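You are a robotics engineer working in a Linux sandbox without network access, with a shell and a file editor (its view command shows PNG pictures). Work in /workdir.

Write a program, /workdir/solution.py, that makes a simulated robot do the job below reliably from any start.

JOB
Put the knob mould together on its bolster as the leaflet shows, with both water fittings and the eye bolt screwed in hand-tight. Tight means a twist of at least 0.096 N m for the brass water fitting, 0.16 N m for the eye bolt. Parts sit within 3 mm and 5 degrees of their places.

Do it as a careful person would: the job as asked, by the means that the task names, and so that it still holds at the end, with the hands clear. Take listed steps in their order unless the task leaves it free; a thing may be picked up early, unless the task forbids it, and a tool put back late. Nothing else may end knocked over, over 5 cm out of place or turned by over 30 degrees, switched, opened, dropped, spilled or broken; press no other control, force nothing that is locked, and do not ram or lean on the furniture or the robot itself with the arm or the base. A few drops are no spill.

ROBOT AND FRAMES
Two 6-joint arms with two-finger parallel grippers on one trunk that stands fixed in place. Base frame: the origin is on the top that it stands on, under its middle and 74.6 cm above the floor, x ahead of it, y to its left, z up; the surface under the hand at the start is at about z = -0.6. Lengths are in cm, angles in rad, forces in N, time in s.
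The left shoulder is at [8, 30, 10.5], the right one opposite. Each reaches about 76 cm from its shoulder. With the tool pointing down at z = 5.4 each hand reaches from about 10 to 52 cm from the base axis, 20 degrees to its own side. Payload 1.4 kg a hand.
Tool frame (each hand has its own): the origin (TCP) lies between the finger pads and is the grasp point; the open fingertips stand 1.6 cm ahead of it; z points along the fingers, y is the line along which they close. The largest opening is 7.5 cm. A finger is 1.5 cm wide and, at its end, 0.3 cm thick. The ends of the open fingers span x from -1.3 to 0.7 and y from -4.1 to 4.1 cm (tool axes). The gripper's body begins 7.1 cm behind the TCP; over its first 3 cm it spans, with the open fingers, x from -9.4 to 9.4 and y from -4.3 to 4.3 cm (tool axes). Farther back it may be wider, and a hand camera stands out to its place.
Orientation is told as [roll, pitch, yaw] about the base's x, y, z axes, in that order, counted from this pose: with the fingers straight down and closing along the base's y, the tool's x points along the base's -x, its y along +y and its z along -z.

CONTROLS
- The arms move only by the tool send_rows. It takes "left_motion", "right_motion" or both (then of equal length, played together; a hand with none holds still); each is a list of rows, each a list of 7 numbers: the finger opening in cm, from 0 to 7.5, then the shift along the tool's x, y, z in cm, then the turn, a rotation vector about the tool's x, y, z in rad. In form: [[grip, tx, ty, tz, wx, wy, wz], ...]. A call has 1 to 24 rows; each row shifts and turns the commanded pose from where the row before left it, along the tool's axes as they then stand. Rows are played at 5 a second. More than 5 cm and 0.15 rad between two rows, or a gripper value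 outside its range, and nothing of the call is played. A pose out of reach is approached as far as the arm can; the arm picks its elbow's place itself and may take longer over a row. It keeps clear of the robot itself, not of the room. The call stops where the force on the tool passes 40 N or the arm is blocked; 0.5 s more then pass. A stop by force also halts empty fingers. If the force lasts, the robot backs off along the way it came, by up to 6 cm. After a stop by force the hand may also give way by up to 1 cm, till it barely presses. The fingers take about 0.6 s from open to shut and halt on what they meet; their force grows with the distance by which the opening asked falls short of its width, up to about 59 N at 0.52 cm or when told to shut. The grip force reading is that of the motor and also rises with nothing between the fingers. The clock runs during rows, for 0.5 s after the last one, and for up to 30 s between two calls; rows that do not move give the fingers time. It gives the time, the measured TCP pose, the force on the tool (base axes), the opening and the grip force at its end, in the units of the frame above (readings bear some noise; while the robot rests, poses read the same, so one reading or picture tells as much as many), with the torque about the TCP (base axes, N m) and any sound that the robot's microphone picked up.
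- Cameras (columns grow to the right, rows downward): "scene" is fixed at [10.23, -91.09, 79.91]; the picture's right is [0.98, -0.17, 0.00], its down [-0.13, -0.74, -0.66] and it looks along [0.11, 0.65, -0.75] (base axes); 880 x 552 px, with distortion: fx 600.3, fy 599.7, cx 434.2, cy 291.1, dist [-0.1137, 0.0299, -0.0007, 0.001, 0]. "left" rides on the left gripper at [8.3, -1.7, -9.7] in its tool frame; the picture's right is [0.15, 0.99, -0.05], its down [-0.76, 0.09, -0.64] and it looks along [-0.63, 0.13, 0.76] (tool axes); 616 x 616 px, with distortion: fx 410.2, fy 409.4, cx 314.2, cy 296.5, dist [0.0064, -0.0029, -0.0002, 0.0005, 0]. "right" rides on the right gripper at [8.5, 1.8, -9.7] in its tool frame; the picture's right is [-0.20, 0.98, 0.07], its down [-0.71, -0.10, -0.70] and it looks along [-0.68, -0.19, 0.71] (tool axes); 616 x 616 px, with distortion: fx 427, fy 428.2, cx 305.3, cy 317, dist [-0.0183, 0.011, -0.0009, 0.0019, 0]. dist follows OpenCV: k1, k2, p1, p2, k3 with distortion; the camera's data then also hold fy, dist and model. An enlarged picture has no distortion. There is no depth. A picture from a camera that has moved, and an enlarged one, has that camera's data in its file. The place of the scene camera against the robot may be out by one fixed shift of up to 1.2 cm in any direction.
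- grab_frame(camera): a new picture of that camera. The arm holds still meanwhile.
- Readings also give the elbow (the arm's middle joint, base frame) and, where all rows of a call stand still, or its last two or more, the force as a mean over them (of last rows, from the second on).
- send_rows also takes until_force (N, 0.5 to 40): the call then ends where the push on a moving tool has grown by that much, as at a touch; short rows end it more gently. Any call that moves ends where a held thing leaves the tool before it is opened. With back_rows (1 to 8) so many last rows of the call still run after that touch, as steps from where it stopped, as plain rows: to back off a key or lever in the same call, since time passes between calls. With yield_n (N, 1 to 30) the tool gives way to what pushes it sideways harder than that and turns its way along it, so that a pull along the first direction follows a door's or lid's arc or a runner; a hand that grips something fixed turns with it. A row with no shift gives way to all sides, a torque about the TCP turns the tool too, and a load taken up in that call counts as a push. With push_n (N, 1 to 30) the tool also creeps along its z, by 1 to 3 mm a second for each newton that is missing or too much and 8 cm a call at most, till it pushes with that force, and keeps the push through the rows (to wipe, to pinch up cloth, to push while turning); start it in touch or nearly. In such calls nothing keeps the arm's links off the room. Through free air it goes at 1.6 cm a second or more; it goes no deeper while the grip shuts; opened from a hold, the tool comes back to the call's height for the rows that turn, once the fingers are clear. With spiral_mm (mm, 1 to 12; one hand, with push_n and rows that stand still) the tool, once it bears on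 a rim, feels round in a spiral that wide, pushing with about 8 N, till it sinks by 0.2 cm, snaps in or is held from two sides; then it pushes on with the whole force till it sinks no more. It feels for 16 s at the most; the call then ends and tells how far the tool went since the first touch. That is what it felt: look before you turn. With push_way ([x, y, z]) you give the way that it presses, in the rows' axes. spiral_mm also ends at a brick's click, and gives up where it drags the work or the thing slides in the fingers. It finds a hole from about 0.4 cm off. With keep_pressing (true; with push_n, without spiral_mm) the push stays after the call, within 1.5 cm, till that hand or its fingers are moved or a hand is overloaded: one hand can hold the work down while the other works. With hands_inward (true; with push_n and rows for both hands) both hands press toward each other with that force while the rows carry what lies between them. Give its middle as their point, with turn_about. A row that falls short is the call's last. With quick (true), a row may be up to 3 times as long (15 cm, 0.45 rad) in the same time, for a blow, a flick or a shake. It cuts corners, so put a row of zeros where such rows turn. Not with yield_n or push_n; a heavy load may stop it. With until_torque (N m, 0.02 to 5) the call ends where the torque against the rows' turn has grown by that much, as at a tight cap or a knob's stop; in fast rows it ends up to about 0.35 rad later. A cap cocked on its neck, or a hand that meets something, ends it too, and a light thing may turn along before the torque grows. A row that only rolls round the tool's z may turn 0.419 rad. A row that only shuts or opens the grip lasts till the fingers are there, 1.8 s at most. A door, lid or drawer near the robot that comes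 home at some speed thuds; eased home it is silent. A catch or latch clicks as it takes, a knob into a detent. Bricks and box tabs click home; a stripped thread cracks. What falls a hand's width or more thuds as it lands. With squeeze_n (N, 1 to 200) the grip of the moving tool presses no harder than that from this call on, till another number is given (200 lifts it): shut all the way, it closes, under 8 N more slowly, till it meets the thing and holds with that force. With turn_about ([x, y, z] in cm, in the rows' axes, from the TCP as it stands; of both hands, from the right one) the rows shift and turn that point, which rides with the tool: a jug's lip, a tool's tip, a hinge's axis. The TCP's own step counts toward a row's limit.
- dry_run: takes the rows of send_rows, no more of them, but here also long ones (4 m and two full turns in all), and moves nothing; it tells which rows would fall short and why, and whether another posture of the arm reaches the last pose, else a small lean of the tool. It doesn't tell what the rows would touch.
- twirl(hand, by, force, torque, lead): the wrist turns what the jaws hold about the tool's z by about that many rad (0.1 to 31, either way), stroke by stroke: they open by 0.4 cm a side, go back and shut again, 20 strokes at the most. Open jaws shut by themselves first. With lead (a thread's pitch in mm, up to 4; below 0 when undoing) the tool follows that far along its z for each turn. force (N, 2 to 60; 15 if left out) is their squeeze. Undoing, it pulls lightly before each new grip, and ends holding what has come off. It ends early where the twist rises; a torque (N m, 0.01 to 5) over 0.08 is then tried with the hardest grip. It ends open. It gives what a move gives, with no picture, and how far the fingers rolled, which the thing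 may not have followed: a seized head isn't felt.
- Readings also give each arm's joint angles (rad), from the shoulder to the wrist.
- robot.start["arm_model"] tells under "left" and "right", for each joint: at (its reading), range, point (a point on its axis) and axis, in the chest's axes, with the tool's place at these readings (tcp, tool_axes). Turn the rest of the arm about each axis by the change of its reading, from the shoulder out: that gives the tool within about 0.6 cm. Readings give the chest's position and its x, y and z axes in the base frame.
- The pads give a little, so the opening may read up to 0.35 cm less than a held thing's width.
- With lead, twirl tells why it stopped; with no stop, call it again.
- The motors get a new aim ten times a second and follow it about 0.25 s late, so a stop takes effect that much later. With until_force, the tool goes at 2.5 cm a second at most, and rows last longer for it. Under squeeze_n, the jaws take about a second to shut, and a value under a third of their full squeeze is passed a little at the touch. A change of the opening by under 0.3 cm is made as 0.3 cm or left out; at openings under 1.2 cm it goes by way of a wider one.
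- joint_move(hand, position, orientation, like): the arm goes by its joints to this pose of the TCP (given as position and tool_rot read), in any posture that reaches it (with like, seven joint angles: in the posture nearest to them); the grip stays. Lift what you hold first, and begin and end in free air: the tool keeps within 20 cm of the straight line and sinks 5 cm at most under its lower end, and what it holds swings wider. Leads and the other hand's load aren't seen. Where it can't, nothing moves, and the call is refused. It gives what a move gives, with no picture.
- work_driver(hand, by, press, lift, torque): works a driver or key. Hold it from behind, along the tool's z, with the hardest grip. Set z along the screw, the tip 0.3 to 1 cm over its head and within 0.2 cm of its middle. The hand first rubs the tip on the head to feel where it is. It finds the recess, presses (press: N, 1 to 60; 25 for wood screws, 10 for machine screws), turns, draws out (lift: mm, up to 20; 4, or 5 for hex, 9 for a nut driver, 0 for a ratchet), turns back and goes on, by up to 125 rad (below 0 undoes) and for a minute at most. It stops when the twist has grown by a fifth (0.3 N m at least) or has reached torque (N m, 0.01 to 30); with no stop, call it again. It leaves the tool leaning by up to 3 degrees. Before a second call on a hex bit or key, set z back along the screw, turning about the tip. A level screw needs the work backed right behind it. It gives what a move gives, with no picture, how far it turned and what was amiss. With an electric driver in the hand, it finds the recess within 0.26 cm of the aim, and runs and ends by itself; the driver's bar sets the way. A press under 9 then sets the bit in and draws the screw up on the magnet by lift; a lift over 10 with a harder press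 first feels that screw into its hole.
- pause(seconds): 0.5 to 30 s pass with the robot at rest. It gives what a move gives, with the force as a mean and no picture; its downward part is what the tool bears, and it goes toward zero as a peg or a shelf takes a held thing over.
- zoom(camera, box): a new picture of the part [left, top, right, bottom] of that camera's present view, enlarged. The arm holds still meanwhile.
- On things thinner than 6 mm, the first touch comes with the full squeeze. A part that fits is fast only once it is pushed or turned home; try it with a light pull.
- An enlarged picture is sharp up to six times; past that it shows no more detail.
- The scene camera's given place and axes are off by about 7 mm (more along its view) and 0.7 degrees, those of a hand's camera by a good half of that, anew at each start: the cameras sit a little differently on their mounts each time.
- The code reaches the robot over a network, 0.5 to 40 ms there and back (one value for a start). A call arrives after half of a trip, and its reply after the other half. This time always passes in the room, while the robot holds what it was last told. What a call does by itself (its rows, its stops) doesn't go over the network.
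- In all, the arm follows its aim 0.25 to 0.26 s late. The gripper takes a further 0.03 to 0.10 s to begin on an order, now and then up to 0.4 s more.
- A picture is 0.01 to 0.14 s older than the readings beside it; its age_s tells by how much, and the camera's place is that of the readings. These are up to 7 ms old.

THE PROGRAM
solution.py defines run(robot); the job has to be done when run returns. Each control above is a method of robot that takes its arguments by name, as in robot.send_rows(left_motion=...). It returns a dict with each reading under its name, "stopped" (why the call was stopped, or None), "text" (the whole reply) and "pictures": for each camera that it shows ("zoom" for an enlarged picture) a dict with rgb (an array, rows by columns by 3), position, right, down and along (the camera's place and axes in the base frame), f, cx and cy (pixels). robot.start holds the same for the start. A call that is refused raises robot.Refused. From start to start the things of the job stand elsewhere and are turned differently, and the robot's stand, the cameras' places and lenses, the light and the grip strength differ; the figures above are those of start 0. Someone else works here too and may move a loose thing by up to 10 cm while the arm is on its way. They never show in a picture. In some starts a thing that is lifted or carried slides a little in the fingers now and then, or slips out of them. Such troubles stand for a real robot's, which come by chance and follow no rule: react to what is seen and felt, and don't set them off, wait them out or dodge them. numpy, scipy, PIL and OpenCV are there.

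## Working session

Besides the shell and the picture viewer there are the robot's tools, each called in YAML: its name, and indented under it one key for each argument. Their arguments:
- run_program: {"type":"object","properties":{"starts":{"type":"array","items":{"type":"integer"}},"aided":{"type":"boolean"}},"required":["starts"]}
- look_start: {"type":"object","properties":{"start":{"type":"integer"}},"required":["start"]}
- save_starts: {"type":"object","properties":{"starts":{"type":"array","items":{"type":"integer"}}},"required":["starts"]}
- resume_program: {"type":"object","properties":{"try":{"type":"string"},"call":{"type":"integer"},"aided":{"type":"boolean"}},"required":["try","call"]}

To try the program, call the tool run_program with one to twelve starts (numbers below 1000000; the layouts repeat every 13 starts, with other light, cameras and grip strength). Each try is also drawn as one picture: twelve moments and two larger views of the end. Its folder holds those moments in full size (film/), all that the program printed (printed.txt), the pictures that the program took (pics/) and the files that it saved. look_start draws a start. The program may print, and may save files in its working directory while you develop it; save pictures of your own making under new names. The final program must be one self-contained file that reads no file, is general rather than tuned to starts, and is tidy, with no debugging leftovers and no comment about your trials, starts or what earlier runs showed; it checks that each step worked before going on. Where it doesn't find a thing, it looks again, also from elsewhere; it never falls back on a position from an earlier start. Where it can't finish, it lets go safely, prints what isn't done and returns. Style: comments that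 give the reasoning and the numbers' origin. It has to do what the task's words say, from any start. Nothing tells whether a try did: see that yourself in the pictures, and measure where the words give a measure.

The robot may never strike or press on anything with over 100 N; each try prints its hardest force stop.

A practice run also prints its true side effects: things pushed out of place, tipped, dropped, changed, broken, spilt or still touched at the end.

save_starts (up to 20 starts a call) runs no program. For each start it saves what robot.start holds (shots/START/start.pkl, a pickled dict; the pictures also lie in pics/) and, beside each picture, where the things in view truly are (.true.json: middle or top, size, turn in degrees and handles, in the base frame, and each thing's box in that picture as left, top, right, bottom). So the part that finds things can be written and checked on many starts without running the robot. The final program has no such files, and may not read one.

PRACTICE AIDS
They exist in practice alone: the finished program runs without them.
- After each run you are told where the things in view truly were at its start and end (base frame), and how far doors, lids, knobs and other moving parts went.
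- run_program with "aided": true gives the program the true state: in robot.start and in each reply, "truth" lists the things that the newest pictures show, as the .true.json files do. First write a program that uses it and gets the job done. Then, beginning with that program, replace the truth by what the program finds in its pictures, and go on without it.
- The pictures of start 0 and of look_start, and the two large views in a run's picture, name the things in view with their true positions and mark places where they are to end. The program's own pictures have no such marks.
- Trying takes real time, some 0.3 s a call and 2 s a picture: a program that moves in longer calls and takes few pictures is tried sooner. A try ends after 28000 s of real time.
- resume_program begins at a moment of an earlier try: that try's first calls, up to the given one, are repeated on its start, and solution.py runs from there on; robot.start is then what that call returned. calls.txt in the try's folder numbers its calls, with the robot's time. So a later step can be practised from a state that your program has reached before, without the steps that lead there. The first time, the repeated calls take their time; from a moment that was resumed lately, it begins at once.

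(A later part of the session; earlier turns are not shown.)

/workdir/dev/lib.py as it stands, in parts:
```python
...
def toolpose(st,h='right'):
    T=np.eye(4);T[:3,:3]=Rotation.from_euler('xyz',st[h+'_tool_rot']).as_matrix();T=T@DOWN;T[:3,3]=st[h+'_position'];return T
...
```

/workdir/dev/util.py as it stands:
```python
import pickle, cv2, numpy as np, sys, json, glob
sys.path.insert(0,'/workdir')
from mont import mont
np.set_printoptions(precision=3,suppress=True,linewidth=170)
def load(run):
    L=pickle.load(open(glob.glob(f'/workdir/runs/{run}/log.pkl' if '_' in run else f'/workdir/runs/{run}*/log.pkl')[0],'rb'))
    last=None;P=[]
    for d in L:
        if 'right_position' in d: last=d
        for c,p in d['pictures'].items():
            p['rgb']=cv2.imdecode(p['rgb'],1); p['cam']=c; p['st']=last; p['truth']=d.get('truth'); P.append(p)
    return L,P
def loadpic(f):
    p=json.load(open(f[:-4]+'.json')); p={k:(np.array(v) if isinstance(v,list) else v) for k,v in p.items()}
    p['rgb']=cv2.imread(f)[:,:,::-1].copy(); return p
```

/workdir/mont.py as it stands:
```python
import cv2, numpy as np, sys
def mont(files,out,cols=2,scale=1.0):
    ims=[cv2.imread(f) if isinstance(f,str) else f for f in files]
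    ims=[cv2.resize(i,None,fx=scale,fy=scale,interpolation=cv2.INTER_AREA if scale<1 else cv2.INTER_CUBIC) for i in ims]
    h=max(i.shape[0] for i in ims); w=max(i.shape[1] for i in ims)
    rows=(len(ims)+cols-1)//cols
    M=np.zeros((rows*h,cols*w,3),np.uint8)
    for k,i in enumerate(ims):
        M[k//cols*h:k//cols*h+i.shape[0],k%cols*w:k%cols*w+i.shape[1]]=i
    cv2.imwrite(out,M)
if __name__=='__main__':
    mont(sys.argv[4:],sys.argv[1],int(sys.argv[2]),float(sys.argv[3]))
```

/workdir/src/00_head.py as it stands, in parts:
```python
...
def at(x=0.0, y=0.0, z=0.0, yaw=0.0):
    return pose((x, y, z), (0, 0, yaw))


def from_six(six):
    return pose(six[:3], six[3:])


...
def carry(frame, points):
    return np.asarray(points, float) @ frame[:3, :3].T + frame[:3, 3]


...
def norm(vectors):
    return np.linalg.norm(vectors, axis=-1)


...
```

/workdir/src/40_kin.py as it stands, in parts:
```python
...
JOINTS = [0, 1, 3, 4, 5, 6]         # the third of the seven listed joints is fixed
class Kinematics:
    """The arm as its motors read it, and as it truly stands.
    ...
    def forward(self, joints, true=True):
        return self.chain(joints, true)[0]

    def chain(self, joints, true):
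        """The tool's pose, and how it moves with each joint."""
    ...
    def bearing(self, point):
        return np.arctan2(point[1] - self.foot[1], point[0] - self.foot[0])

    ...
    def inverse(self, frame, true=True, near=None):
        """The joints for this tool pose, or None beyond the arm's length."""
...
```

run_program:
  starts: [10,3,2]
  aided: true

```text
start 10: the program ran to its end; ended at 736 s after 223 calls; force stops 0; side effects: none; picture: runs/011_start10/film.png
truly, at the start (base frame, cm): thick guide pillar middle [24.1, -5.4, 3.5], turned -84.0 degrees; thin guide pillar middle [30.2, -4.7, 3.1], turned -84.0 degrees; round knob core middle [44.5, 4.1, 1.8], turned -64.0 degrees; oblong cap core middle [42.4, -1.6, 1.8], turned 43.0 degrees; cavity plate middle [19.5, -42.7, 1.3], turned -101.0 degrees; sprue bush middle [35.9, -35.9, 2.5], turned -84.0 degrees; locating ring middle [32.3, -51.6, 0.6], turned -92.0 degrees; brass water fitting middle [29.5, 1.3, 2.3], turned -84.0 degrees; brass water fitting middle [23.5, 0.7, 2.3], turned -84.0 degrees; eye bolt middle [36.5, -41.6, 4.5], turned -84.0 degrees; crate middle [37.4, 36.7, 3.6], turned 3.0 degrees; crate middle [67.5, 29.1, 5.9], turned -84.0 degrees; crate middle [46.4, -71.5, 3.6], turned -22.0 degrees; mould bolster middle [34.5, -22.5, 1.7], turned -88.0 degrees
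truly, at the end (base frame, cm): thick guide pillar middle [24.1, -5.4, 3.5], turned -84.0 degrees; thin guide pillar middle [30.2, -4.7, 3.1], turned -84.0 degrees; round knob core middle [44.5, 4.1, 1.8], turned -64.0 degrees; oblong cap core middle [42.4, -1.6, 1.8], turned 43.0 degrees; cavity plate middle [19.5, -42.7, 1.3], turned -101.0 degrees; sprue bush middle [35.9, -35.9, 2.5], turned -84.0 degrees; locating ring middle [32.3, -51.6, 0.6], turned -92.0 degrees; brass water fitting middle [29.0, -17.7, 4.3], turned -53.0 degrees; brass water fitting middle [29.4, -27.8, 4.3], turned -72.0 degrees; eye bolt middle [36.5, -41.6, 4.5], turned -84.0 degrees; crate middle [37.4, 36.7, 3.6], turned 3.0 degrees; mould bolster middle [34.5, -22.5, 1.7], turned -88.0 degrees; crate middle [67.5, 29.1, 5.9], turned -84.0 degrees; leaflet middle [59.9, -25.6, 12.3], turned -77.0 degrees
71  0.028 -0.098 -0.005  0.006  0.003] F [ 0.3  0.  -0.6] M [-0.01  0.   -0.02] 1.63
push tip [ 0.044  0.148 -0.383] lead [ 0.043  0.068 -0.139 -0.003  0.008  0.005] F [-0.2 -0.8  1.3] M [-0.01 -0.07  0.03] 1.63
push tip [ 0.008  0.14  -0.364] lead [ 0.052  0.038 -0.308 -0.005  0.008  0.003] F [-1.6  0.2  1.5] M [-0.03 -0.04  0.01] 1.63
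push tip [ 0.008  0.15  -0.373] lead [ 0.042  0.038 -0.448 -0.005  0.008  0.003] F [ 0.6 -0.8  5.1] M [-0.02 -0.01  0.04] 1.63
push tip [ 0.064  0.167 -0.382] lead [ 0.023  0.088 -0.589 -0.003  0.008  0.005] F [-0.8  0.3  3.9] M [-0.05 -0.03  0.02] 1.63
   truth [([29.0, -17.7, 4.3], -53.0, 0, [2.6, 6.0]), ([29.4, -27.8, 4.8], -116.0, 0, [3.1, 6.5])]
   [209 twirl] ['fingers rolled: 6.283', 'strokes: 4']
twirl tip [ 0.063 -0.185 -0.398] lead [0. 0. 0. 0. 0. 0.] F [0.4 0.4 0.1] M [ 0.04 -0.03  0.  ] 2.7
None 414.8
   truth [([29.0, -17.7, 4.3], -53.0, 0, [2.6, 6.0]), ([29.4, -27.8, 4.7], -114.0, 0, [3.0, 6.4])]
   [211 twirl] ['fingers rolled: 5.044', 'strokes: 5']
twirl tip [-0.058 -0.206 -0.749] lead [0. 0. 0. 0. 0. 0.] F [0.3 0.6 0.4] M [ 0.04 -0.03 -0.01] 7.49
None 511.7
   truth [([29.0, -17.7, 4.3], -53.0, 0, [2.6, 6.0]), ([29.4, -27.8, 4.6], -58.0, 0, [2.9, 6.3])]
   [213 twirl] ['fingers rolled: 6.283', 'strokes: 3']
twirl tip [-0.041 -0.79  -1.027] lead [0. 0. 0. 0. 0. 0.] F [-0.6 -0.3 -0.4] M [0.   0.02 0.  ] 7.49
None 565.6
   truth [([29.0, -17.7, 4.3], -53.0, 0, [2.6, 6.0]), ([29.4, -27.8, 4.5], -46.0, 0, [2.8, 6.2])]
   [215 twirl] ['fingers rolled: 6.283', 'strokes: 3']
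twirl tip [-0.163 -1.024 -0.999] lead [0. 0. 0. 0. 0. 0.] F [-0.6  0.2  0.8] M [-0.06 -0.01  0.04] 7.49
None 644.3
   truth [([29.0, -17.7, 4.3], -53.0, 0, [2.6, 6.0]), ([29.4, -27.8, 4.4], -35.0, 0, [2.7, 6.1])]
   [217 twirl] ['fingers rolled: 6.283', 'strokes: 3']
twirl tip [-0.053 -0.598 -1.01 ] lead [0. 0. 0. 0. 0. 0.] F [ 0.3  0.8 -0.3] M [-0.01  0.01  0.02] 7.49
None 708.5
   truth [([29.0, -17.7, 4.3], -53.0, 0, [2.6, 6.0]), ([29.4, -27.8, 4.3], -35.0, 0, [2.6, 6.0])]
   [219 twirl] ['fingers rolled: 0.314', 'strokes: 2', 'stopped: the twist at the wrist rose to the torque asked for']
twirl tip [-0.141  0.288 -0.944] lead [0. 0. 0. 0. 0. 0.] F [ 1.1 -0.3  0.6] M [ 0.   -0.04 -0.03] 2.77
the twist at the wrist rose to the torque asked for 733.8
   truth [([29.0, -17.7, 4.3], -53.0, 0, [2.6, 6.0]), ([29.4, -27.8, 4.3], -72.0, 0, [2.6, 6.0])]
   truth [([29.0, -17.7, 4.3], -53.0, 0, [2.6, 6.0]), ([29.4, -27.8, 4.3], -72.0, 0, [2.6, 6.0])]

start 3: the program ran to its end; ended at 547 s after 210 calls; force stops 0; side effects: none; picture: runs/011_start3/film.png
truly, at the start (base frame, cm): thick guide pillar middle [22.4, -12.2, 3.5], turned -95.0 degrees; thin guide pillar middle [28.6, -12.7, 3.1], turned -95.0 degrees; round knob core middle [37.2, -5.2, 1.8], turned -89.0 degrees; oblong cap core middle [36.3, -12.4, 1.8], turned 41.0 degrees; cavity plate middle [15.8, -49.1, 1.3], turned -76.0 degrees; sprue bush middle [28.5, -44.2, 2.5], turned -95.0 degrees; locating ring middle [33.3, -61.9, 0.5], turned -85.0 degrees; brass water fitting middle [29.1, -6.4, 2.4], turned -95.0 degrees; brass water fitting middle [22.9, -5.9, 2.4], turned -95.0 degrees; eye bolt middle [28.0, -50.0, 4.6], turned -95.0 degrees; crate middle [44.9, 28.8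, 3.6], turned -5.0 degrees; crate middle [34.2, -80.6, 3.6], turned -34.0 degrees; mould bolster middle [33.2, -28.6, 1.7], turned -110.0 degrees; crate middle [74.8, 16.9, 10.4], turned -93.0 degrees
truly, at the end (base frame, cm): thick guide pillar middle [22.4, -12.2, 3.5], turned -95.0 degrees; thin guide pillar middle [28.6, -12.7, 3.1], turned -95.0 degrees; round knob core middle [37.2, -5.2, 1.8], turned -89.0 degrees; oblong cap core middle [36.3, -12.4, 1.8], turned 41.0 degrees; sprue bush middle [28.5, -44.2, 2.5], turned -95.0 degrees; locating ring middle [33.3, -61.9, 0.5], turned -85.0 degrees; brass water fitting middle [29.9, -21.8, 4.4], turned 146.0 degrees; brass water fitting middle [26.3, -31.7, 4.4], turned 124.0 degrees; eye bolt middle [28.0, -50.0, 4.6], turned -95.0 degrees; crate middle [44.9, 28.8, 3.6], turned -5.0 degrees; mould bolster middle [33.2, -28.6, 1.7], turned -110.0 degrees; leaflet middle [58.0, -30.9, 14.0], turned -80.0 degrees; crate middle [74.8, 16.9, 10.4], turned -93.0 degrees
 tip [ 0.017 -0.009  0.122] lead [ 0.126 -0.031  0.115  0.     0.004 -0.003] F [-1.1  0.3 -0.1] M [-0.02 -0.01 -0.04] 1.69
push tip [-0.064  0.074  0.087] lead [ 0.026 -0.078  0.     0.     0.006 -0.002] F [-0.4  0.4  0. ] M [0.   0.05 0.01] 1.69
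push tip [-0.064  0.074  0.067] lead [ 0.025 -0.078 -0.13   0.     0.006 -0.002] F [-0.1  0.1 -0.3] M [-0.01  0.05  0.  ] 1.69
push tip [ 0.     0.093 -0.141] lead [ 0.033 -0.014 -0.071  0.002  0.007 -0.002] F [-0.1  0.3  0.5] M [ 0.02  0.02 -0.02] 1.69
push tip [-0.005  0.078 -0.217] lead [ 0.051 -0.025 -0.145  0.002  0.009 -0.002] F [-0.3  0.7  0.8] M [0.03 0.03 0.  ] 1.69
push tip [-0.047  0.058 -0.455] lead [ 0.048 -0.067 -0.057  0.001  0.006 -0.004] F [-0.6  0.9 -0.3] M [-0.06  0.02 -0.01] 1.69
push tip [-0.05   0.067 -0.455] lead [ 0.038 -0.067 -0.207  0.001  0.006 -0.004] F [-0.4 -0.5  1. ] M [-0.03  0.    0.01] 1.69
push tip [-0.05   0.067 -0.455] lead [ 0.038 -0.067 -0.357  0.001  0.006 -0.004] F [ 0.3 -0.1  2.8] M [-0.02  0.    0.03] 1.69
push tip [-0.054  0.077 -0.465] lead [ 0.028 -0.067 -0.497  0.001  0.006 -0.004] F [0.5 1.1 4.9] M [-0.03 -0.05  0.02] 1.69
   truth [([29.9, -21.8, 4.4], 146.0, 0, [2.6, 6.1]), ([26.3, -31.7, 4.7], -124.0, 0, [2.9, 6.5])]
   [200 twirl] ['fingers rolled: 6.283', 'strokes: 4']
twirl tip [ 0.101  0.247 -0.566] lead [0. 0. 0. 0. 0. 0.] F [-0.1 -0.4 -0.2] M [-0.02 -0.03 -0.01] 7.13
None 386.4
   truth [([29.9, -21.8, 4.4], 146.0, 0, [2.6, 6.1]), ([26.3, -31.7, 4.6], -122.0, 0, [2.8, 6.4])]
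   [202 twirl] ['fingers rolled: 6.283', 'strokes: 4']
twirl tip [ 0.069  0.245 -0.941] lead [0. 0. 0. 0. 0. 0.] F [0.5 0.8 0.7] M [-0.01  0.   -0.02] 7.49
None 442.2
   truth [([29.9, -21.8, 4.4], 146.0, 0, [2.6, 6.1]), ([26.3, -31.7, 4.5], -119.0, 0, [2.7, 6.3])]
   [204 twirl] ['fingers rolled: 6.283', 'strokes: 4']
twirl tip [ 0.204  0.069 -1.043] lead [0. 0. 0. 0. 0. 0.] F [-0.8  0.3  0.5] M [ 0.   -0.03  0.01] 7.49
None 497.5
   truth [([29.9, -21.8, 4.4], 146.0, 0, [2.6, 6.1]), ([26.3, -31.7, 4.4], -117.0, 0, [2.6, 6.2])]
   [206 twirl] ['fingers rolled: 1.937', 'strokes: 4', 'stopped: the twist at the wrist rose to the torque asked for']
twirl tip [-0.088  0.062 -0.714] lead [0. 0. 0. 0. 0. 0.] F [ 0.4  0.7 -0.9] M [0. 0. 0.] 7.2
the twist at the wrist rose to the torque asked for 543.8
   truth [([29.9, -21.8, 4.4], 146.0, 0, [2.6, 6.1]), ([26.3, -31.7, 4.4], 124.0, 0, [2.6, 6.1])]
   truth [([29.9, -21.8, 4.4], 146.0, 0, [2.6, 6.1]), ([26.3, -31.7, 4.4], 124.0, 0, [2.6, 6.1])]

start 2: the program ran to its end; ended at 454 s after 217 calls; force stops 0; side effects: none; picture: runs/011_start2/film.png
truly, at the start (base frame, cm): thick guide pillar middle [25.2, -6.5, 3.2], turned -85.0 degrees; thin guide pillar middle [19.4, -7.0, 2.9], turned -85.0 degrees; round knob core middle [31.6, 4.7, 1.7], turned -102.0 degrees; oblong cap core middle [29.8, -9.8, 1.7], turned 15.0 degrees; cavity plate middle [14.7, -46.3, 1.2], turned -105.0 degrees; sprue bush middle [30.6, -38.1, 2.3], turned -85.0 degrees; locating ring middle [37.4, -54.8, 0.5], turned -70.0 degrees; brass water fitting middle [24.7, -0.8, 2.2], turned -85.0 degrees; brass water fitting middle [18.9, -1.3, 2.2], turned -85.0 degrees; eye bolt middle [31.1, -43.4, 4.2], turned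 -85.0 degrees; leaflet middle [47.9, -22.2, 12.2], turned -80.0 degrees; crate middle [33.4, 32.3, 3.3], turned 6.0 degrees; mould bolster middle [28.2, -22.4, 1.6], turned -85.0 degrees; crate middle [63.2, 30.7, 5.9], turned -80.0 degrees
truly, at the end (base frame, cm): thick guide pillar middle [25.2, -6.5, 3.2], turned -85.0 degrees; thin guide pillar middle [19.4, -7.0, 2.9], turned -85.0 degrees; round knob core middle [31.6, 4.7, 1.7], turned -102.0 degrees; oblong cap core middle [29.8, -9.8, 1.7], turned 15.0 degrees; cavity plate middle [14.7, -46.3, 1.2], turned -105.0 degrees; sprue bush middle [30.6, -38.1, 2.3], turned -85.0 degrees; locating ring middle [37.4, -54.8, 0.5], turned -70.0 degrees; brass water fitting middle [22.8, -18.1, 4.0], turned 15.0 degrees; brass water fitting middle [23.6, -27.7, 4.0], turned -75.0 degrees; eye bolt middle [31.1, -43.4, 4.2], turned -85.0 degrees; crate middle [33.4, 32.3, 3.3], turned 6.0 degrees; mould bolster middle [28.2, -22.4, 1.6], turned -85.0 degrees; crate middle [63.2, 30.7, 5.9], turned -80.0 degrees; leaflet middle [49.9, -26.1, 12.2], turned -83.0 degrees
8  0.   ] lead [ 0.037  0.037 -0.134  0.001 -0.005 -0.003] F [ 1.4  0.6 -0.2] M [ 0.01 -0.01 -0.02] 1.54
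push tip [ 0.15   0.089 -0.04 ] lead [ 0.027  0.056 -0.244  0.001 -0.005 -0.003] F [-0.8  0.1  1.1] M [-0.01  0.    0.01] 1.54
push tip [ 0.115  0.016 -0.088] lead [ 0.096  0.035 -0.346 -0.002 -0.007 -0.003] F [-0.3  0.3  1.7] M [-0.02  0.02 -0.01] 1.54
push tip [ 0.04  -0.003 -0.369] lead [ 0.125 -0.025 -0.215 -0.006 -0.006 -0.003] F [-0.2  0.7  1.1] M [-0.03  0.02  0.  ] 1.54
push tip [ 0.04  -0.003 -0.379] lead [ 0.125 -0.025 -0.355 -0.006 -0.006 -0.003] F [-0.1 -0.3  2.6] M [0.01 0.02 0.03] 1.54
push tip [ 0.04  -0.003 -0.389] lead [ 0.125 -0.026 -0.495 -0.006 -0.006 -0.001] F [0.  0.9 4. ] M [-0.03  0.03 -0.01] 1.54
push tip [ 0.06   0.005 -0.389] lead [ 0.115 -0.006 -0.645 -0.006 -0.006 -0.003] F [-0.4  1.5  5.1] M [-0.15  0.05  0.  ] 1.54
   truth [([22.8, -18.1, 4.0], 15.0, 0, [2.4, 5.7]), ([23.6, -27.7, 4.5], -172.0, 0, [2.8, 6.1])]
   [205 twirl] ['fingers rolled: 6.283', 'strokes: 4']
twirl tip [-0.221 -0.112 -0.652] lead [0. 0. 0. 0. 0. 0.] F [-0.8  0.6 -0.1] M [-0.01 -0.02  0.02] 4.58
None 333.6
   truth [([22.8, -18.1, 4.0], 15.0, 0, [2.4, 5.7]), ([23.6, -27.7, 4.4], -169.0, 0, [2.7, 6.0])]
   [207 twirl] ['fingers rolled: 6.283', 'strokes: 4']
twirl tip [-0.167 -0.164 -0.741] lead [0. 0. 0. 0. 0. 0.] F [ 0.   0.  -0.4] M [-0.02 -0.01  0.01] 2.59
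None 364.6
   truth [([22.8, -18.1, 4.0], 15.0, 0, [2.4, 5.7]), ([23.6, -27.7, 4.3], -167.0, 0, [2.6, 5.9])]
   [209 twirl] ['fingers rolled: 6.283', 'strokes: 4']
twirl tip [-0.111 -0.139 -0.657] lead [0. 0. 0. 0. 0. 0.] F [ 0.6 -0.4  0.2] M [0.01 0.02 0.01] 2.59
None 394.0
   truth [([22.8, -18.1, 4.0], 15.0, 0, [2.4, 5.7]), ([23.6, -27.7, 4.2], -166.0, 0, [2.6, 5.8])]
   [211 twirl] ['fingers rolled: 6.283', 'strokes: 4']
twirl tip [-0.222 -0.16  -0.658] lead [0. 0. 0. 0. 0. 0.] F [-0.6 -0.2 -0.8] M [-0.01  0.02  0.03] 2.59
None 423.4
   truth [([22.8, -18.1, 4.0], 15.0, 0, [2.4, 5.7]), ([23.6, -27.7, 4.1], -164.0, 0, [2.5, 5.7])]
   [213 twirl] ['fingers rolled: 4.084', 'strokes: 4', 'stopped: the twist at the wrist rose to the torque asked for']
twirl tip [-0.03   0.088 -0.663] lead [0. 0. 0. 0. 0. 0.] F [0.7 0.4 0.5] M [-0.01 -0.01  0.  ] 2.59
the twist at the wrist rose to the torque asked for 450.9
   truth [([22.8, -18.1, 4.0], 15.0, 0, [2.4, 5.7]), ([23.6, -27.7, 4.0], -75.0, 0, [2.4, 5.7])]
   truth [([22.8, -18.1, 4.0], 15.0, 0, [2.4, 5.7]), ([23.6, -27.7, 4.0], -75.0, 0, [2.4, 5.7])]
```

```bash
cd /workdir/dev; cat > k5.py <<'E'
from lib import *
for st in (10,3,2):
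    L=pickle.load(open(f'../runs/011_start{st}/log.pkl','rb')); K=Kinematics(L[0]); R=[]
    for d in L:
        if 'right_position' in d: last=d
        if d.get('tag')=='field':
            t=max((t for t in d['truth'] if 'brass' in t['name']),key=lambda t:t['centre'][2]); p=np.array(last['right_position']); az=K.bearing(p)
            R.append([round(az,1),round(norm(p[:2]-K.foot)/6)*6,*carry(at(yaw=-az),t['centre']-p),t['tilt']])
    R=np.array(R); print(st)
    for az in sorted(set(R[:,0])):
        print('  ',az,' | '.join('%2d: %5.2f %5.2f %5.2f %d'%tuple(r[1:]) for r in sorted(R[R[:,0]==az].tolist(),key=lambda r:r[1])))
E
python k5.py; grep -h "^fit\|^inhand\|^bol\|^scale\|^closed\|^at grasp\|^over" ../runs/011_*/printed.txt | cut -c1-200
```

```text
10
   -1.3 18: -0.70 -0.21 -1.50 2 | 24: -0.61 -0.15 -1.66 1 | 30: -0.70 -0.03 -1.69 2 | 36: -0.59 -0.11 -1.79 2 | 42: -0.61 -0.04 -1.87 2
   -0.9 18: -0.54 -0.08 -1.40 1 | 24: -0.48 -0.12 -1.49 1 | 30: -0.48 -0.01 -1.53 1 | 36: -0.51 -0.10 -1.57 1 | 42: -0.40 -0.18 -1.61 1
   -0.5 18: -0.44 -0.07 -1.27 1 | 24: -0.36 -0.04 -1.37 0 | 30: -0.37  0.10 -1.31 1 | 36: -0.37 -0.04 -1.37 0
   -0.1 18: -0.23 -0.09 -1.32 0 | 24: -0.13 -0.07 -1.30 0 | 30: -0.24  0.07 -1.27 0 | 36: -0.15  0.09 -1.26 0
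   0.3 18: -0.16 -0.21 -1.34 1 | 24: -0.05 -0.16 -1.23 1 | 30: -0.09 -0.28 -1.27 1 | 36: -0.01 -0.11 -1.30 2
   0.7 18: -0.03 -0.21 -1.31 3 | 24:  0.07 -0.27 -1.36 2 | 30:  0.06 -0.20 -1.36 3 | 36:  0.09 -0.12 -1.37 2 | 42:  0.12 -0.16 -1.49 2
   1.1 18:  0.01 -0.43 -1.48 3 | 24:  0.13 -0.45 -1.52 3 | 30: -0.01 -0.51 -1.64 3 | 36:  0.09 -0.45 -1.68 3 | 42:  0.13 -0.55 -1.76 3
3
   -1.3 12:  1.31 -2.40 -1.34 1 | 18:  1.47 -2.34 -1.41 1 | 24:  1.40 -2.20 -1.56 2 | 30:  1.45 -2.29 -1.58 1
   -0.9 12:  0.67 -1.89 -1.28 1 | 18:  0.78 -1.94 -1.35 1 | 24:  0.83 -1.84 -1.36 1 | 30:  0.81 -1.82 -1.44 1
   -0.5 12:  0.33 -1.15 -1.28 1 | 18:  0.38 -1.12 -1.29 1 | 24:  0.28 -1.04 -1.32 1 | 30:  0.28 -1.11 -1.40 1
   -0.1 12:  0.14 -0.35 -1.22 1 | 18:  0.16 -0.28 -1.31 1 | 24:  0.10 -0.20 -1.29 1 | 30:  0.20 -0.27 -1.29 1
   0.3 12:  0.23  0.46 -1.19 1 | 18:  0.30  0.54 -1.25 1 | 24:  0.25  0.54 -1.29 1 | 30:  0.25  0.66 -1.28 1
   0.7 12:  0.80  1.26 -1.30 1 | 18:  0.82  1.30 -1.24 1 | 24:  0.77  1.35 -1.32 1 | 30:  0.78  1.35 -1.34 1
   1.1 12:  1.36  1.66 -1.33 1 | 18:  1.49  1.77 -1.31 1 | 24:  1.41  1.73 -1.38 1 | 30:  1.46  1.85 -1.44 1
2
   -1.3 18: -0.63  1.05 -1.21 2 | 24: -0.55  0.93 -1.38 2 | 30: -0.62  1.03 -1.50 2 | 36: -0.64  1.01 -1.62 2 | 42: -0.67  1.05 -1.72 2
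   -0.9 18: -0.30  0.90 -1.13 2 | 24: -0.24  0.87 -1.14 2 | 30: -0.26  0.87 -1.15 2 | 36: -0.25  0.87 -1.21 2 | 42: -0.20  0.74 -1.24 2
   -0.5 18: -0.13  0.51 -0.99 2 | 24: -0.02  0.55 -1.07 2 | 30: -0.16  0.59 -1.03 2 | 36: -0.16  0.54 -0.97 2
   -0.1 18: -0.00  0.22 -0.94 1 | 24: -0.04  0.13 -0.91 1 | 30: -0.04  0.05 -0.85 1 | 36:  0.03  0.27 -0.85 1
   0.3 18: -0.11 -0.08 -0.92 1 | 24: -0.06 -0.18 -0.93 1 | 30: -0.18 -0.21 -0.93 1 | 36: -0.12 -0.23 -0.95 1
   0.7 18: -0.43 -0.44 -1.03 0 | 24: -0.39 -0.56 -1.03 1 | 30: -0.42 -0.54 -0.97 0 | 36: -0.25 -0.53 -0.99 0 | 42: -0.30 -0.65 -1.07 0
   1.1 18: -0.76 -0.58 -1.17 1 | 24: -0.70 -0.69 -1.17 0 | 30: -0.75 -0.76 -1.20 1 | 36: -0.82 -0.84 -1.31 1 | 42: -0.60 -0.81 -1.31 0
scale 1.0163535223720952 1.015625 [-0.    -0.017  0.012  0.008  0.01  -0.078 -0.001  0.005 -0.001 -0.008  0.    -0.     0.015 -0.019 -0.017 -0.002 -0.003 -0.001] [ 0.128  0.224 -0.226  0.004 -0.    -0
fit [29.171  0.85   1.373  0.001  0.001 -1.475] 0.21650673289151764 190
fit [29.204  0.831  1.368  0.003  0.002 -1.478] 0.20588719104577285 174
at grasp [-0.008  0.019 -0.067 -0.002  0.001  0.001]
closed 1.63 [-0.11  -0.131 -0.268 -0.002  0.005  0.001] [1.4 2.2 0.5]
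inhand [-0.009 -0.098  0.134  0.011 -0.02   0.007] 0.21162857249927894 161
bol [-0.086  0.049  0.119  0.005  0.001  0.002] 0.6687585238319975 349
bol [-0.015 -0.04  -0.004  0.     0.001 -0.001] 0.6658387443787241 352
over tip [-0.025  0.041  0.173] lead [-0.019  0.065 -0.084  0.     0.002  0.004] F [0.  0.1 0.6] M [-0.03  0.01 -0.05] 1.6
fit [23.017  0.227  1.411  0.001 -0.    -1.475] 0.22201698877694392 190
fit [23.123  0.238  1.356  0.001 -0.    -1.476] 0.18444201404983832 188
at grasp [-0.016  0.004  0.042  0.002  0.001 -0.   ]
closed 1.63 [ 0.015  0.024  0.073  0.002 -0.003  0.002] [0.1 0.3 0.1]
inhand [0.    0.063 0.003 0.025 0.007 0.003] 0.26668618379262404 152
bol [-0.129  0.067  0.038 -0.002  0.003  0.   ] 0.5702396686830723 439
bol [ 0.012 -0.    -0.035 -0.002 -0.     0.002] 0.5896828124824223 473
over tip [ 0.015 -0.018  0.144] lead [ 0.202  0.047  0.084 -0.004  0.006  0.003] F [ 0.6 -0.6 -0.6] M [0.   0.02 0.  ] 1.63
scale 0.9653075674725142 0.9625 [ 0.    -0.016  0.005  0.041 -0.006  0.023 -0.001  0.005  0.001 -0.005  0.    -0.001  0.031 -0.045 -0.032 -0.002 -0.005  0.001] [ 0.23  -0.068 -1.134  0.002 -0.002 -0.0
fit [23.486 -0.545  1.471  0.002  0.001 -1.485] 0.25256290610580207 192
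fit [23.47  -0.551  1.427  0.001  0.001 -1.488] 0.20351041140999793 192
at grasp [-0.029 -0.009  0.05   0.002  0.    -0.   ]
closed 1.54 [-0.019  0.029  0.098  0.002 -0.002  0.002] [-0.7 -1.  -1.2]
inhand [ 0.033 -0.074  0.098 -0.016  0.007 -0.005] 0.1934944960268432 159
bol [-0.03   0.031  0.086  0.005  0.001  0.001] 0.6985713108366747 446
bol [0.002 0.001 0.012 0.001 0.001 0.001] 0.7152156527727463 444
over tip [-0.001  0.017  0.199] lead [-0.055  0.053  0.039 -0.    -0.001  0.002] F [-0.6 -0.5  0.3] M [0.04 0.02 0.02] 1.54
fit [17.82  -1.137  1.515 -0.001  0.003 -1.507] 0.23229136199994627 191
fit [17.873 -1.211  1.563 -0.001  0.004 -1.503] 0.24125149161072795 191
at grasp [-0.058 -0.072  0.007 -0.     0.    -0.   ]
closed 1.54 [-0.077 -0.022  0.048 -0.     0.    -0.   ] [-0.4 -0.1 -0.9]
inhand [ 0.008  0.05  -0.022 -0.007 -0.001  0.007] 0.2845104942279201 160
bol [-0.009 -0.012  0.    -0.006  0.001 -0.002] 0.5485790606541813 370
bol [-0.004 -0.     0.004 -0.001  0.001 -0.001] 0.5587460539144492 370
over tip [-0.004 -0.016  0.152] lead [ 0.13  -0.095  0.015  0.003 -0.01  -0.007] F [-0.1  0.2 -0.1] M [0. 0. 0.] 1.54
scale 1.0490026195640512 1.0499999999999998 [-0.    -0.009 -0.013 -0.064  0.027  0.018 -0.001  0.008  0.001 -0.007  0.    -0.    -0.015  0.037 -0.017 -0.001 -0.    -0.   ] [-0.497 -0.308  0.304  0.001
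fit [31.052 -6.839  1.119  0.     0.002 -1.673] 0.2828421936110191 192
fit [31.072 -6.788  1.096  0.     0.003 -1.677] 0.27514652337103707 192
at grasp [-0.028  0.006  0.01  -0.001 -0.    -0.001]
closed 1.69 [-0.015 -0.086 -0.134 -0.003  0.    -0.003] [ 0.7 -0.5 -0.8]
inhand [-0.117  0.028  0.156 -0.012 -0.011  0.003] 0.20634756613560626 158
bol [-0.093  0.004  0.108  0.002  0.003  0.002] 0.7424489002238643 319
bol [-0.002  0.022  0.005 -0.     0.001  0.001] 0.7311180711268034 316
over tip [ 0.021 -0.006  0.079] lead [-0.028  0.177  0.235 -0.003 -0.002  0.002] F [-0.7  0.  -0.9] M [-0.02 -0.01 -0.01] 1.69
fit [24.856 -6.293  1.066  0.001  0.002 -1.675] 0.29204415063263417 192
fit [24.875 -6.261  1.076  0.002  0.003 -1.675] 0.2637893927223138 192
at grasp [ 0.032 -0.01  -0.006  0.001 -0.001  0.001]
closed 1.69 [ 0.063 -0.019 -0.013 -0.    -0.004 -0.006] [-1.1 -0.6 -0.3]
inhand [-0.076  0.014  0.003 -0.002  0.004  0.002] 0.22153256812381522 157
bol [-0.082  0.13   0.079 -0.002  0.003  0.002] 0.6487918204909878 310
bol [ 0.001 -0.062  0.002  0.001  0.002 -0.003] 0.6516555982021388 315
over tip [ 0.017 -0.009  0.122] lead [ 0.126 -0.031  0.115  0.     0.004 -0.003] F [-1.1  0.3 -0.1] M [-0.02 -0.01 -0.04] 1.69
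```

```bash
cd /workdir; python mont.py v/a.png 3 1 $(ls runs/011_start10/d*_pre.jpg | head -1) $(ls runs/011_start10/d*_hand.jpg|head -1) $(ls runs/011_start10/d*_bol.jpg|tail -1) $(ls runs/011_start10/d*_over.jpg|tail -1)  $(ls runs/011_start2/d*_over.jpg|tail -1) $(ls runs/011_start3/d*_over.jpg|tail -1)
```

```text
(no output)
```

View /workdir/v/a.png

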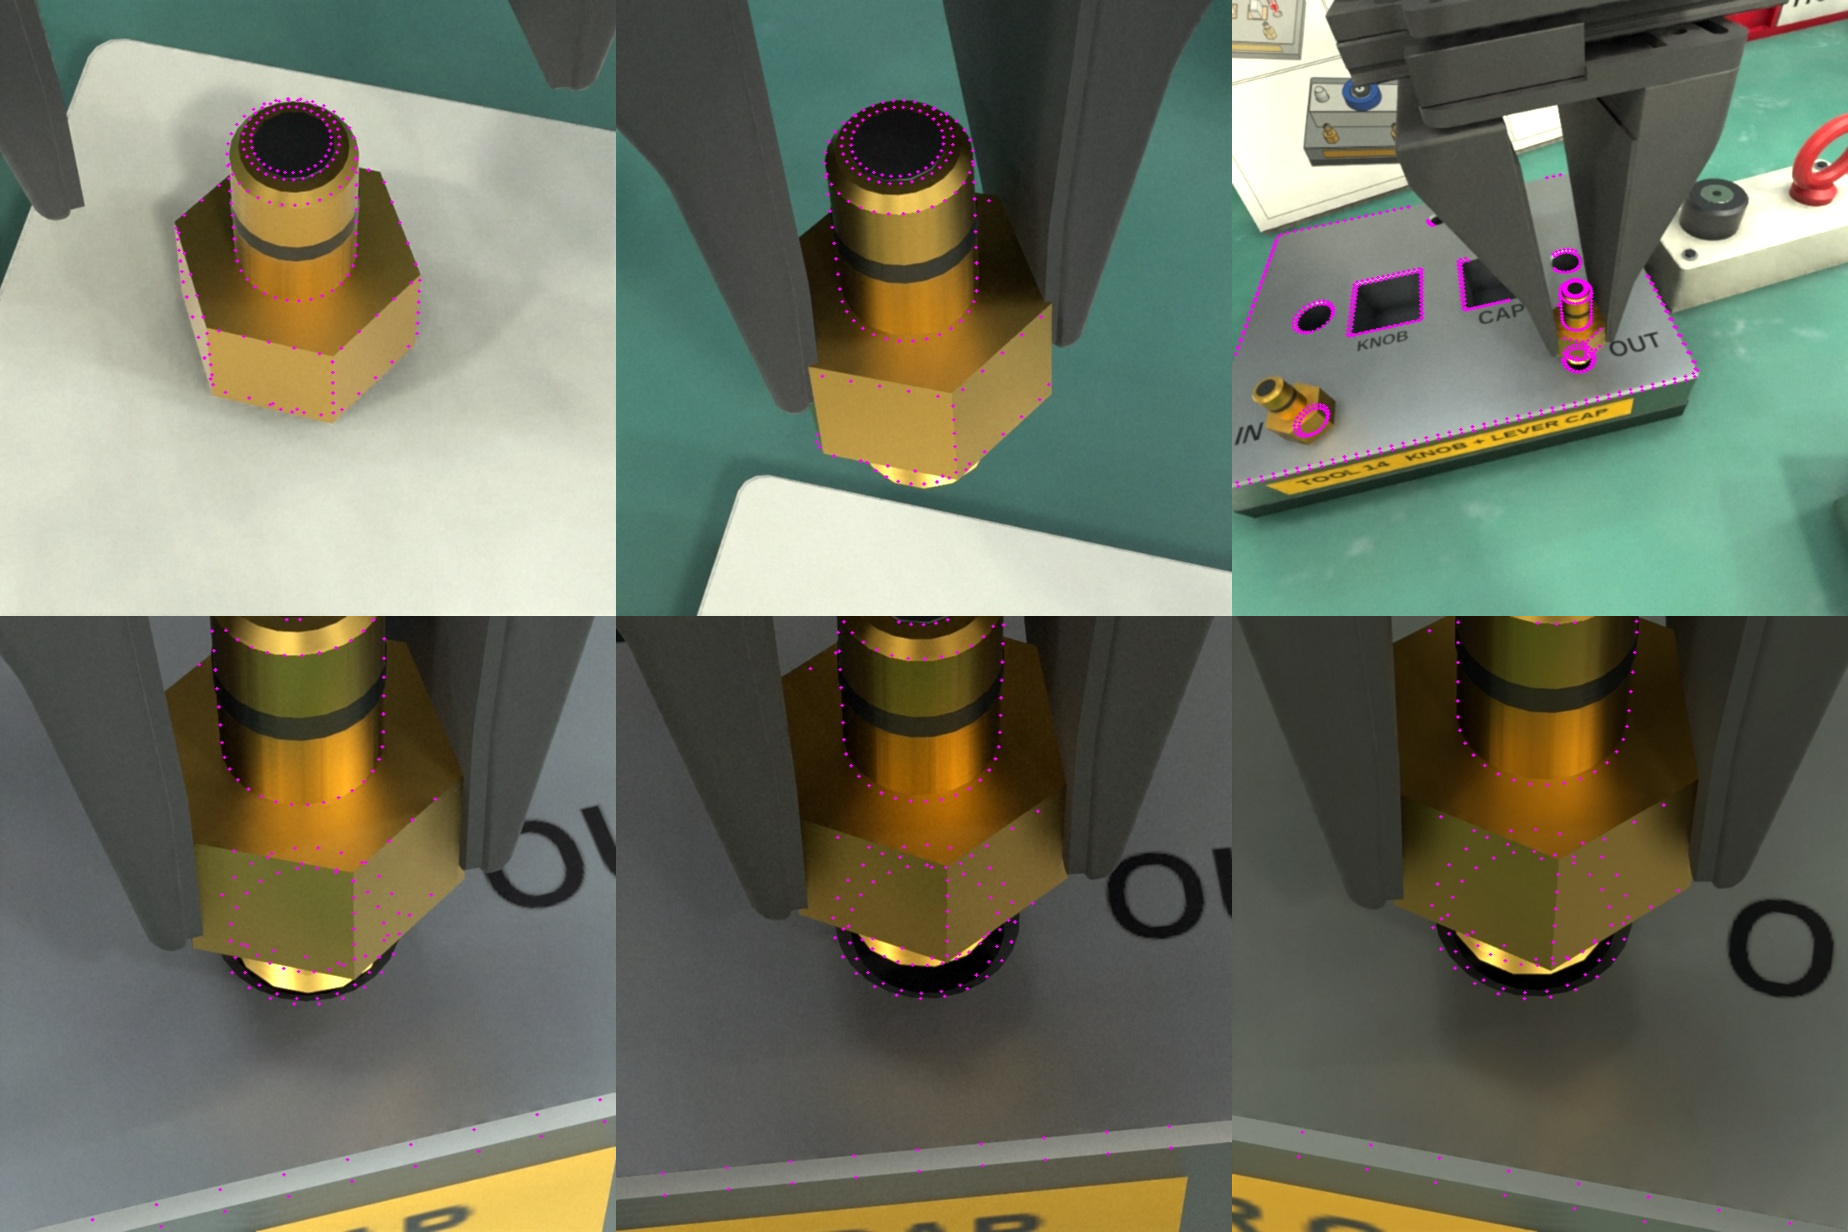

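```bash
cd /workdir/dev; cat > k6.py <<'E'
from lib import *
for st in (10,3,2):
    L=pickle.load(open(f'../runs/011_start{st}/log.pkl','rb')); K=Kinematics(L[0]); R=[]; cmd=toolpose(L[0]); S=[]
    for d in L:
        if d['call']=='twirl': break
        if 'right_position' in d:
            q=K.inverse(toolpose(d),False,np.array(d['right_joint angles'])[JOINTS])
            for r in d['args'].get('right_motion',[]): cmd=cmd@from_six(r[1:])
            J=K.chain(q,False)[1]; S.append((K.inverse(cmd,False,q)-q,-J.T@np.r_[np.array(d['right_force'])/100,d['right_torque']]))
        if d.get('tag')=='field':
            t=max((t for t in d['truth'] if 'brass' in t['name']),key=lambda t:t['centre'][2]); R.append((q,t['centre']))
    def res(x):
        K.errors[:12]=np.r_[0,x[:5],0,x[5:8],0,0]
        return np.r_[np.ravel([carry(from_six(x[8:14])@K.forward(q),x[14:])-p for q,p in R])/.04,x[:5]/.05,x[5:8]/.01,(x[14:]-(0,0,1))/.1]
    x=least_squares(res,np.zeros(17)).x; print(st,'off',x[:5],'gain',x[5:8],'base',x[8:14],x[14:],'rms',.04*np.sqrt((res(x)[:-11].reshape(-1,3)**2).mean(0)))
    S=np.array(S); print('   K',[(round(np.polyfit(S[:,0,j],S[:,1,j],1)[0],1),round(np.corrcoef(S[:,0,j],S[:,1,j])[0,1],2)) for j in range(6)],'mean lag',S[:,0].mean(0))
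print(J, K.points)
E
python k6.py | sed 's/np.float64//g'
```

```text
10 off [ 0.023  0.01   0.006  0.028 -0.003] gain [ 0.002  0.004 -0.003] base [ 0.35   0.359 -0.235  0.    -0.022  0.002] [ 0.003 -0.003  1.003] rms [0.052 0.061 0.033]
   K [((3.7), (0.08)), ((2.6), (0.05)), ((29.3), (0.47)), ((1.2), (0.03)), ((-4.7), (-0.12)), ((3.0), (0.29))] mean lag [ 0.001  0.001 -0.003  0.002 -0.001  0.001]
3 off [ 0.018 -0.005 -0.088  0.026  0.007] gain [-0.003  0.002 -0.006] base [-2.232  0.167  0.281  0.001 -0.01   0.006] [-0.001  0.007  0.998] rms [0.044 0.05  0.031]
   K [((0.0), (0.0)), ((2.5), (0.06)), ((30.6), (0.46)), ((6.0), (0.14)), ((-1.4), (-0.05)), ((1.3), (0.23))] mean lag [ 0.003 -0.003  0.     0.002 -0.     0.002]
2 off [ 0.021  0.019  0.022 -0.022 -0.007] gain [ 0.001 -0.     0.001] base [ 1.394 -0.096  0.159  0.002 -0.026 -0.006] [-0.006 -0.006  1.012] rms [0.046 0.064 0.037]
   K [((-2.0), (-0.07)), ((-1.2), (-0.03)), ((31.0), (0.46)), ((-5.9), (-0.12)), ((0.6), (0.02)), ((1.4), (0.16))] mean lag [ 0.005  0.002 -0.002  0.001  0.     0.002]
[[-12.56   -3.969 -24.663 -19.016  10.264  -2.777]
 [ 16.72   -3.123 -19.405 -14.961 -13.079   3.406]
 [  0.    -18.907 -20.856   3.318   0.467  -0.105]
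 [  0.     -0.618  -0.618  -0.618  -0.785   0.049]
 [  0.      0.786   0.786   0.786  -0.618   0.009]
 [  1.      0.      0.      0.     -0.045  -0.999]] [[  6.   -30.     6.42]
 [  8.   -29.98  10.51]
 [ 19.18 -29.91  34.43]
 [ 44.29 -29.75  36.77]
 [ 48.15 -29.73  29.32]
 [ 44.15 -29.73  25.84]]
```

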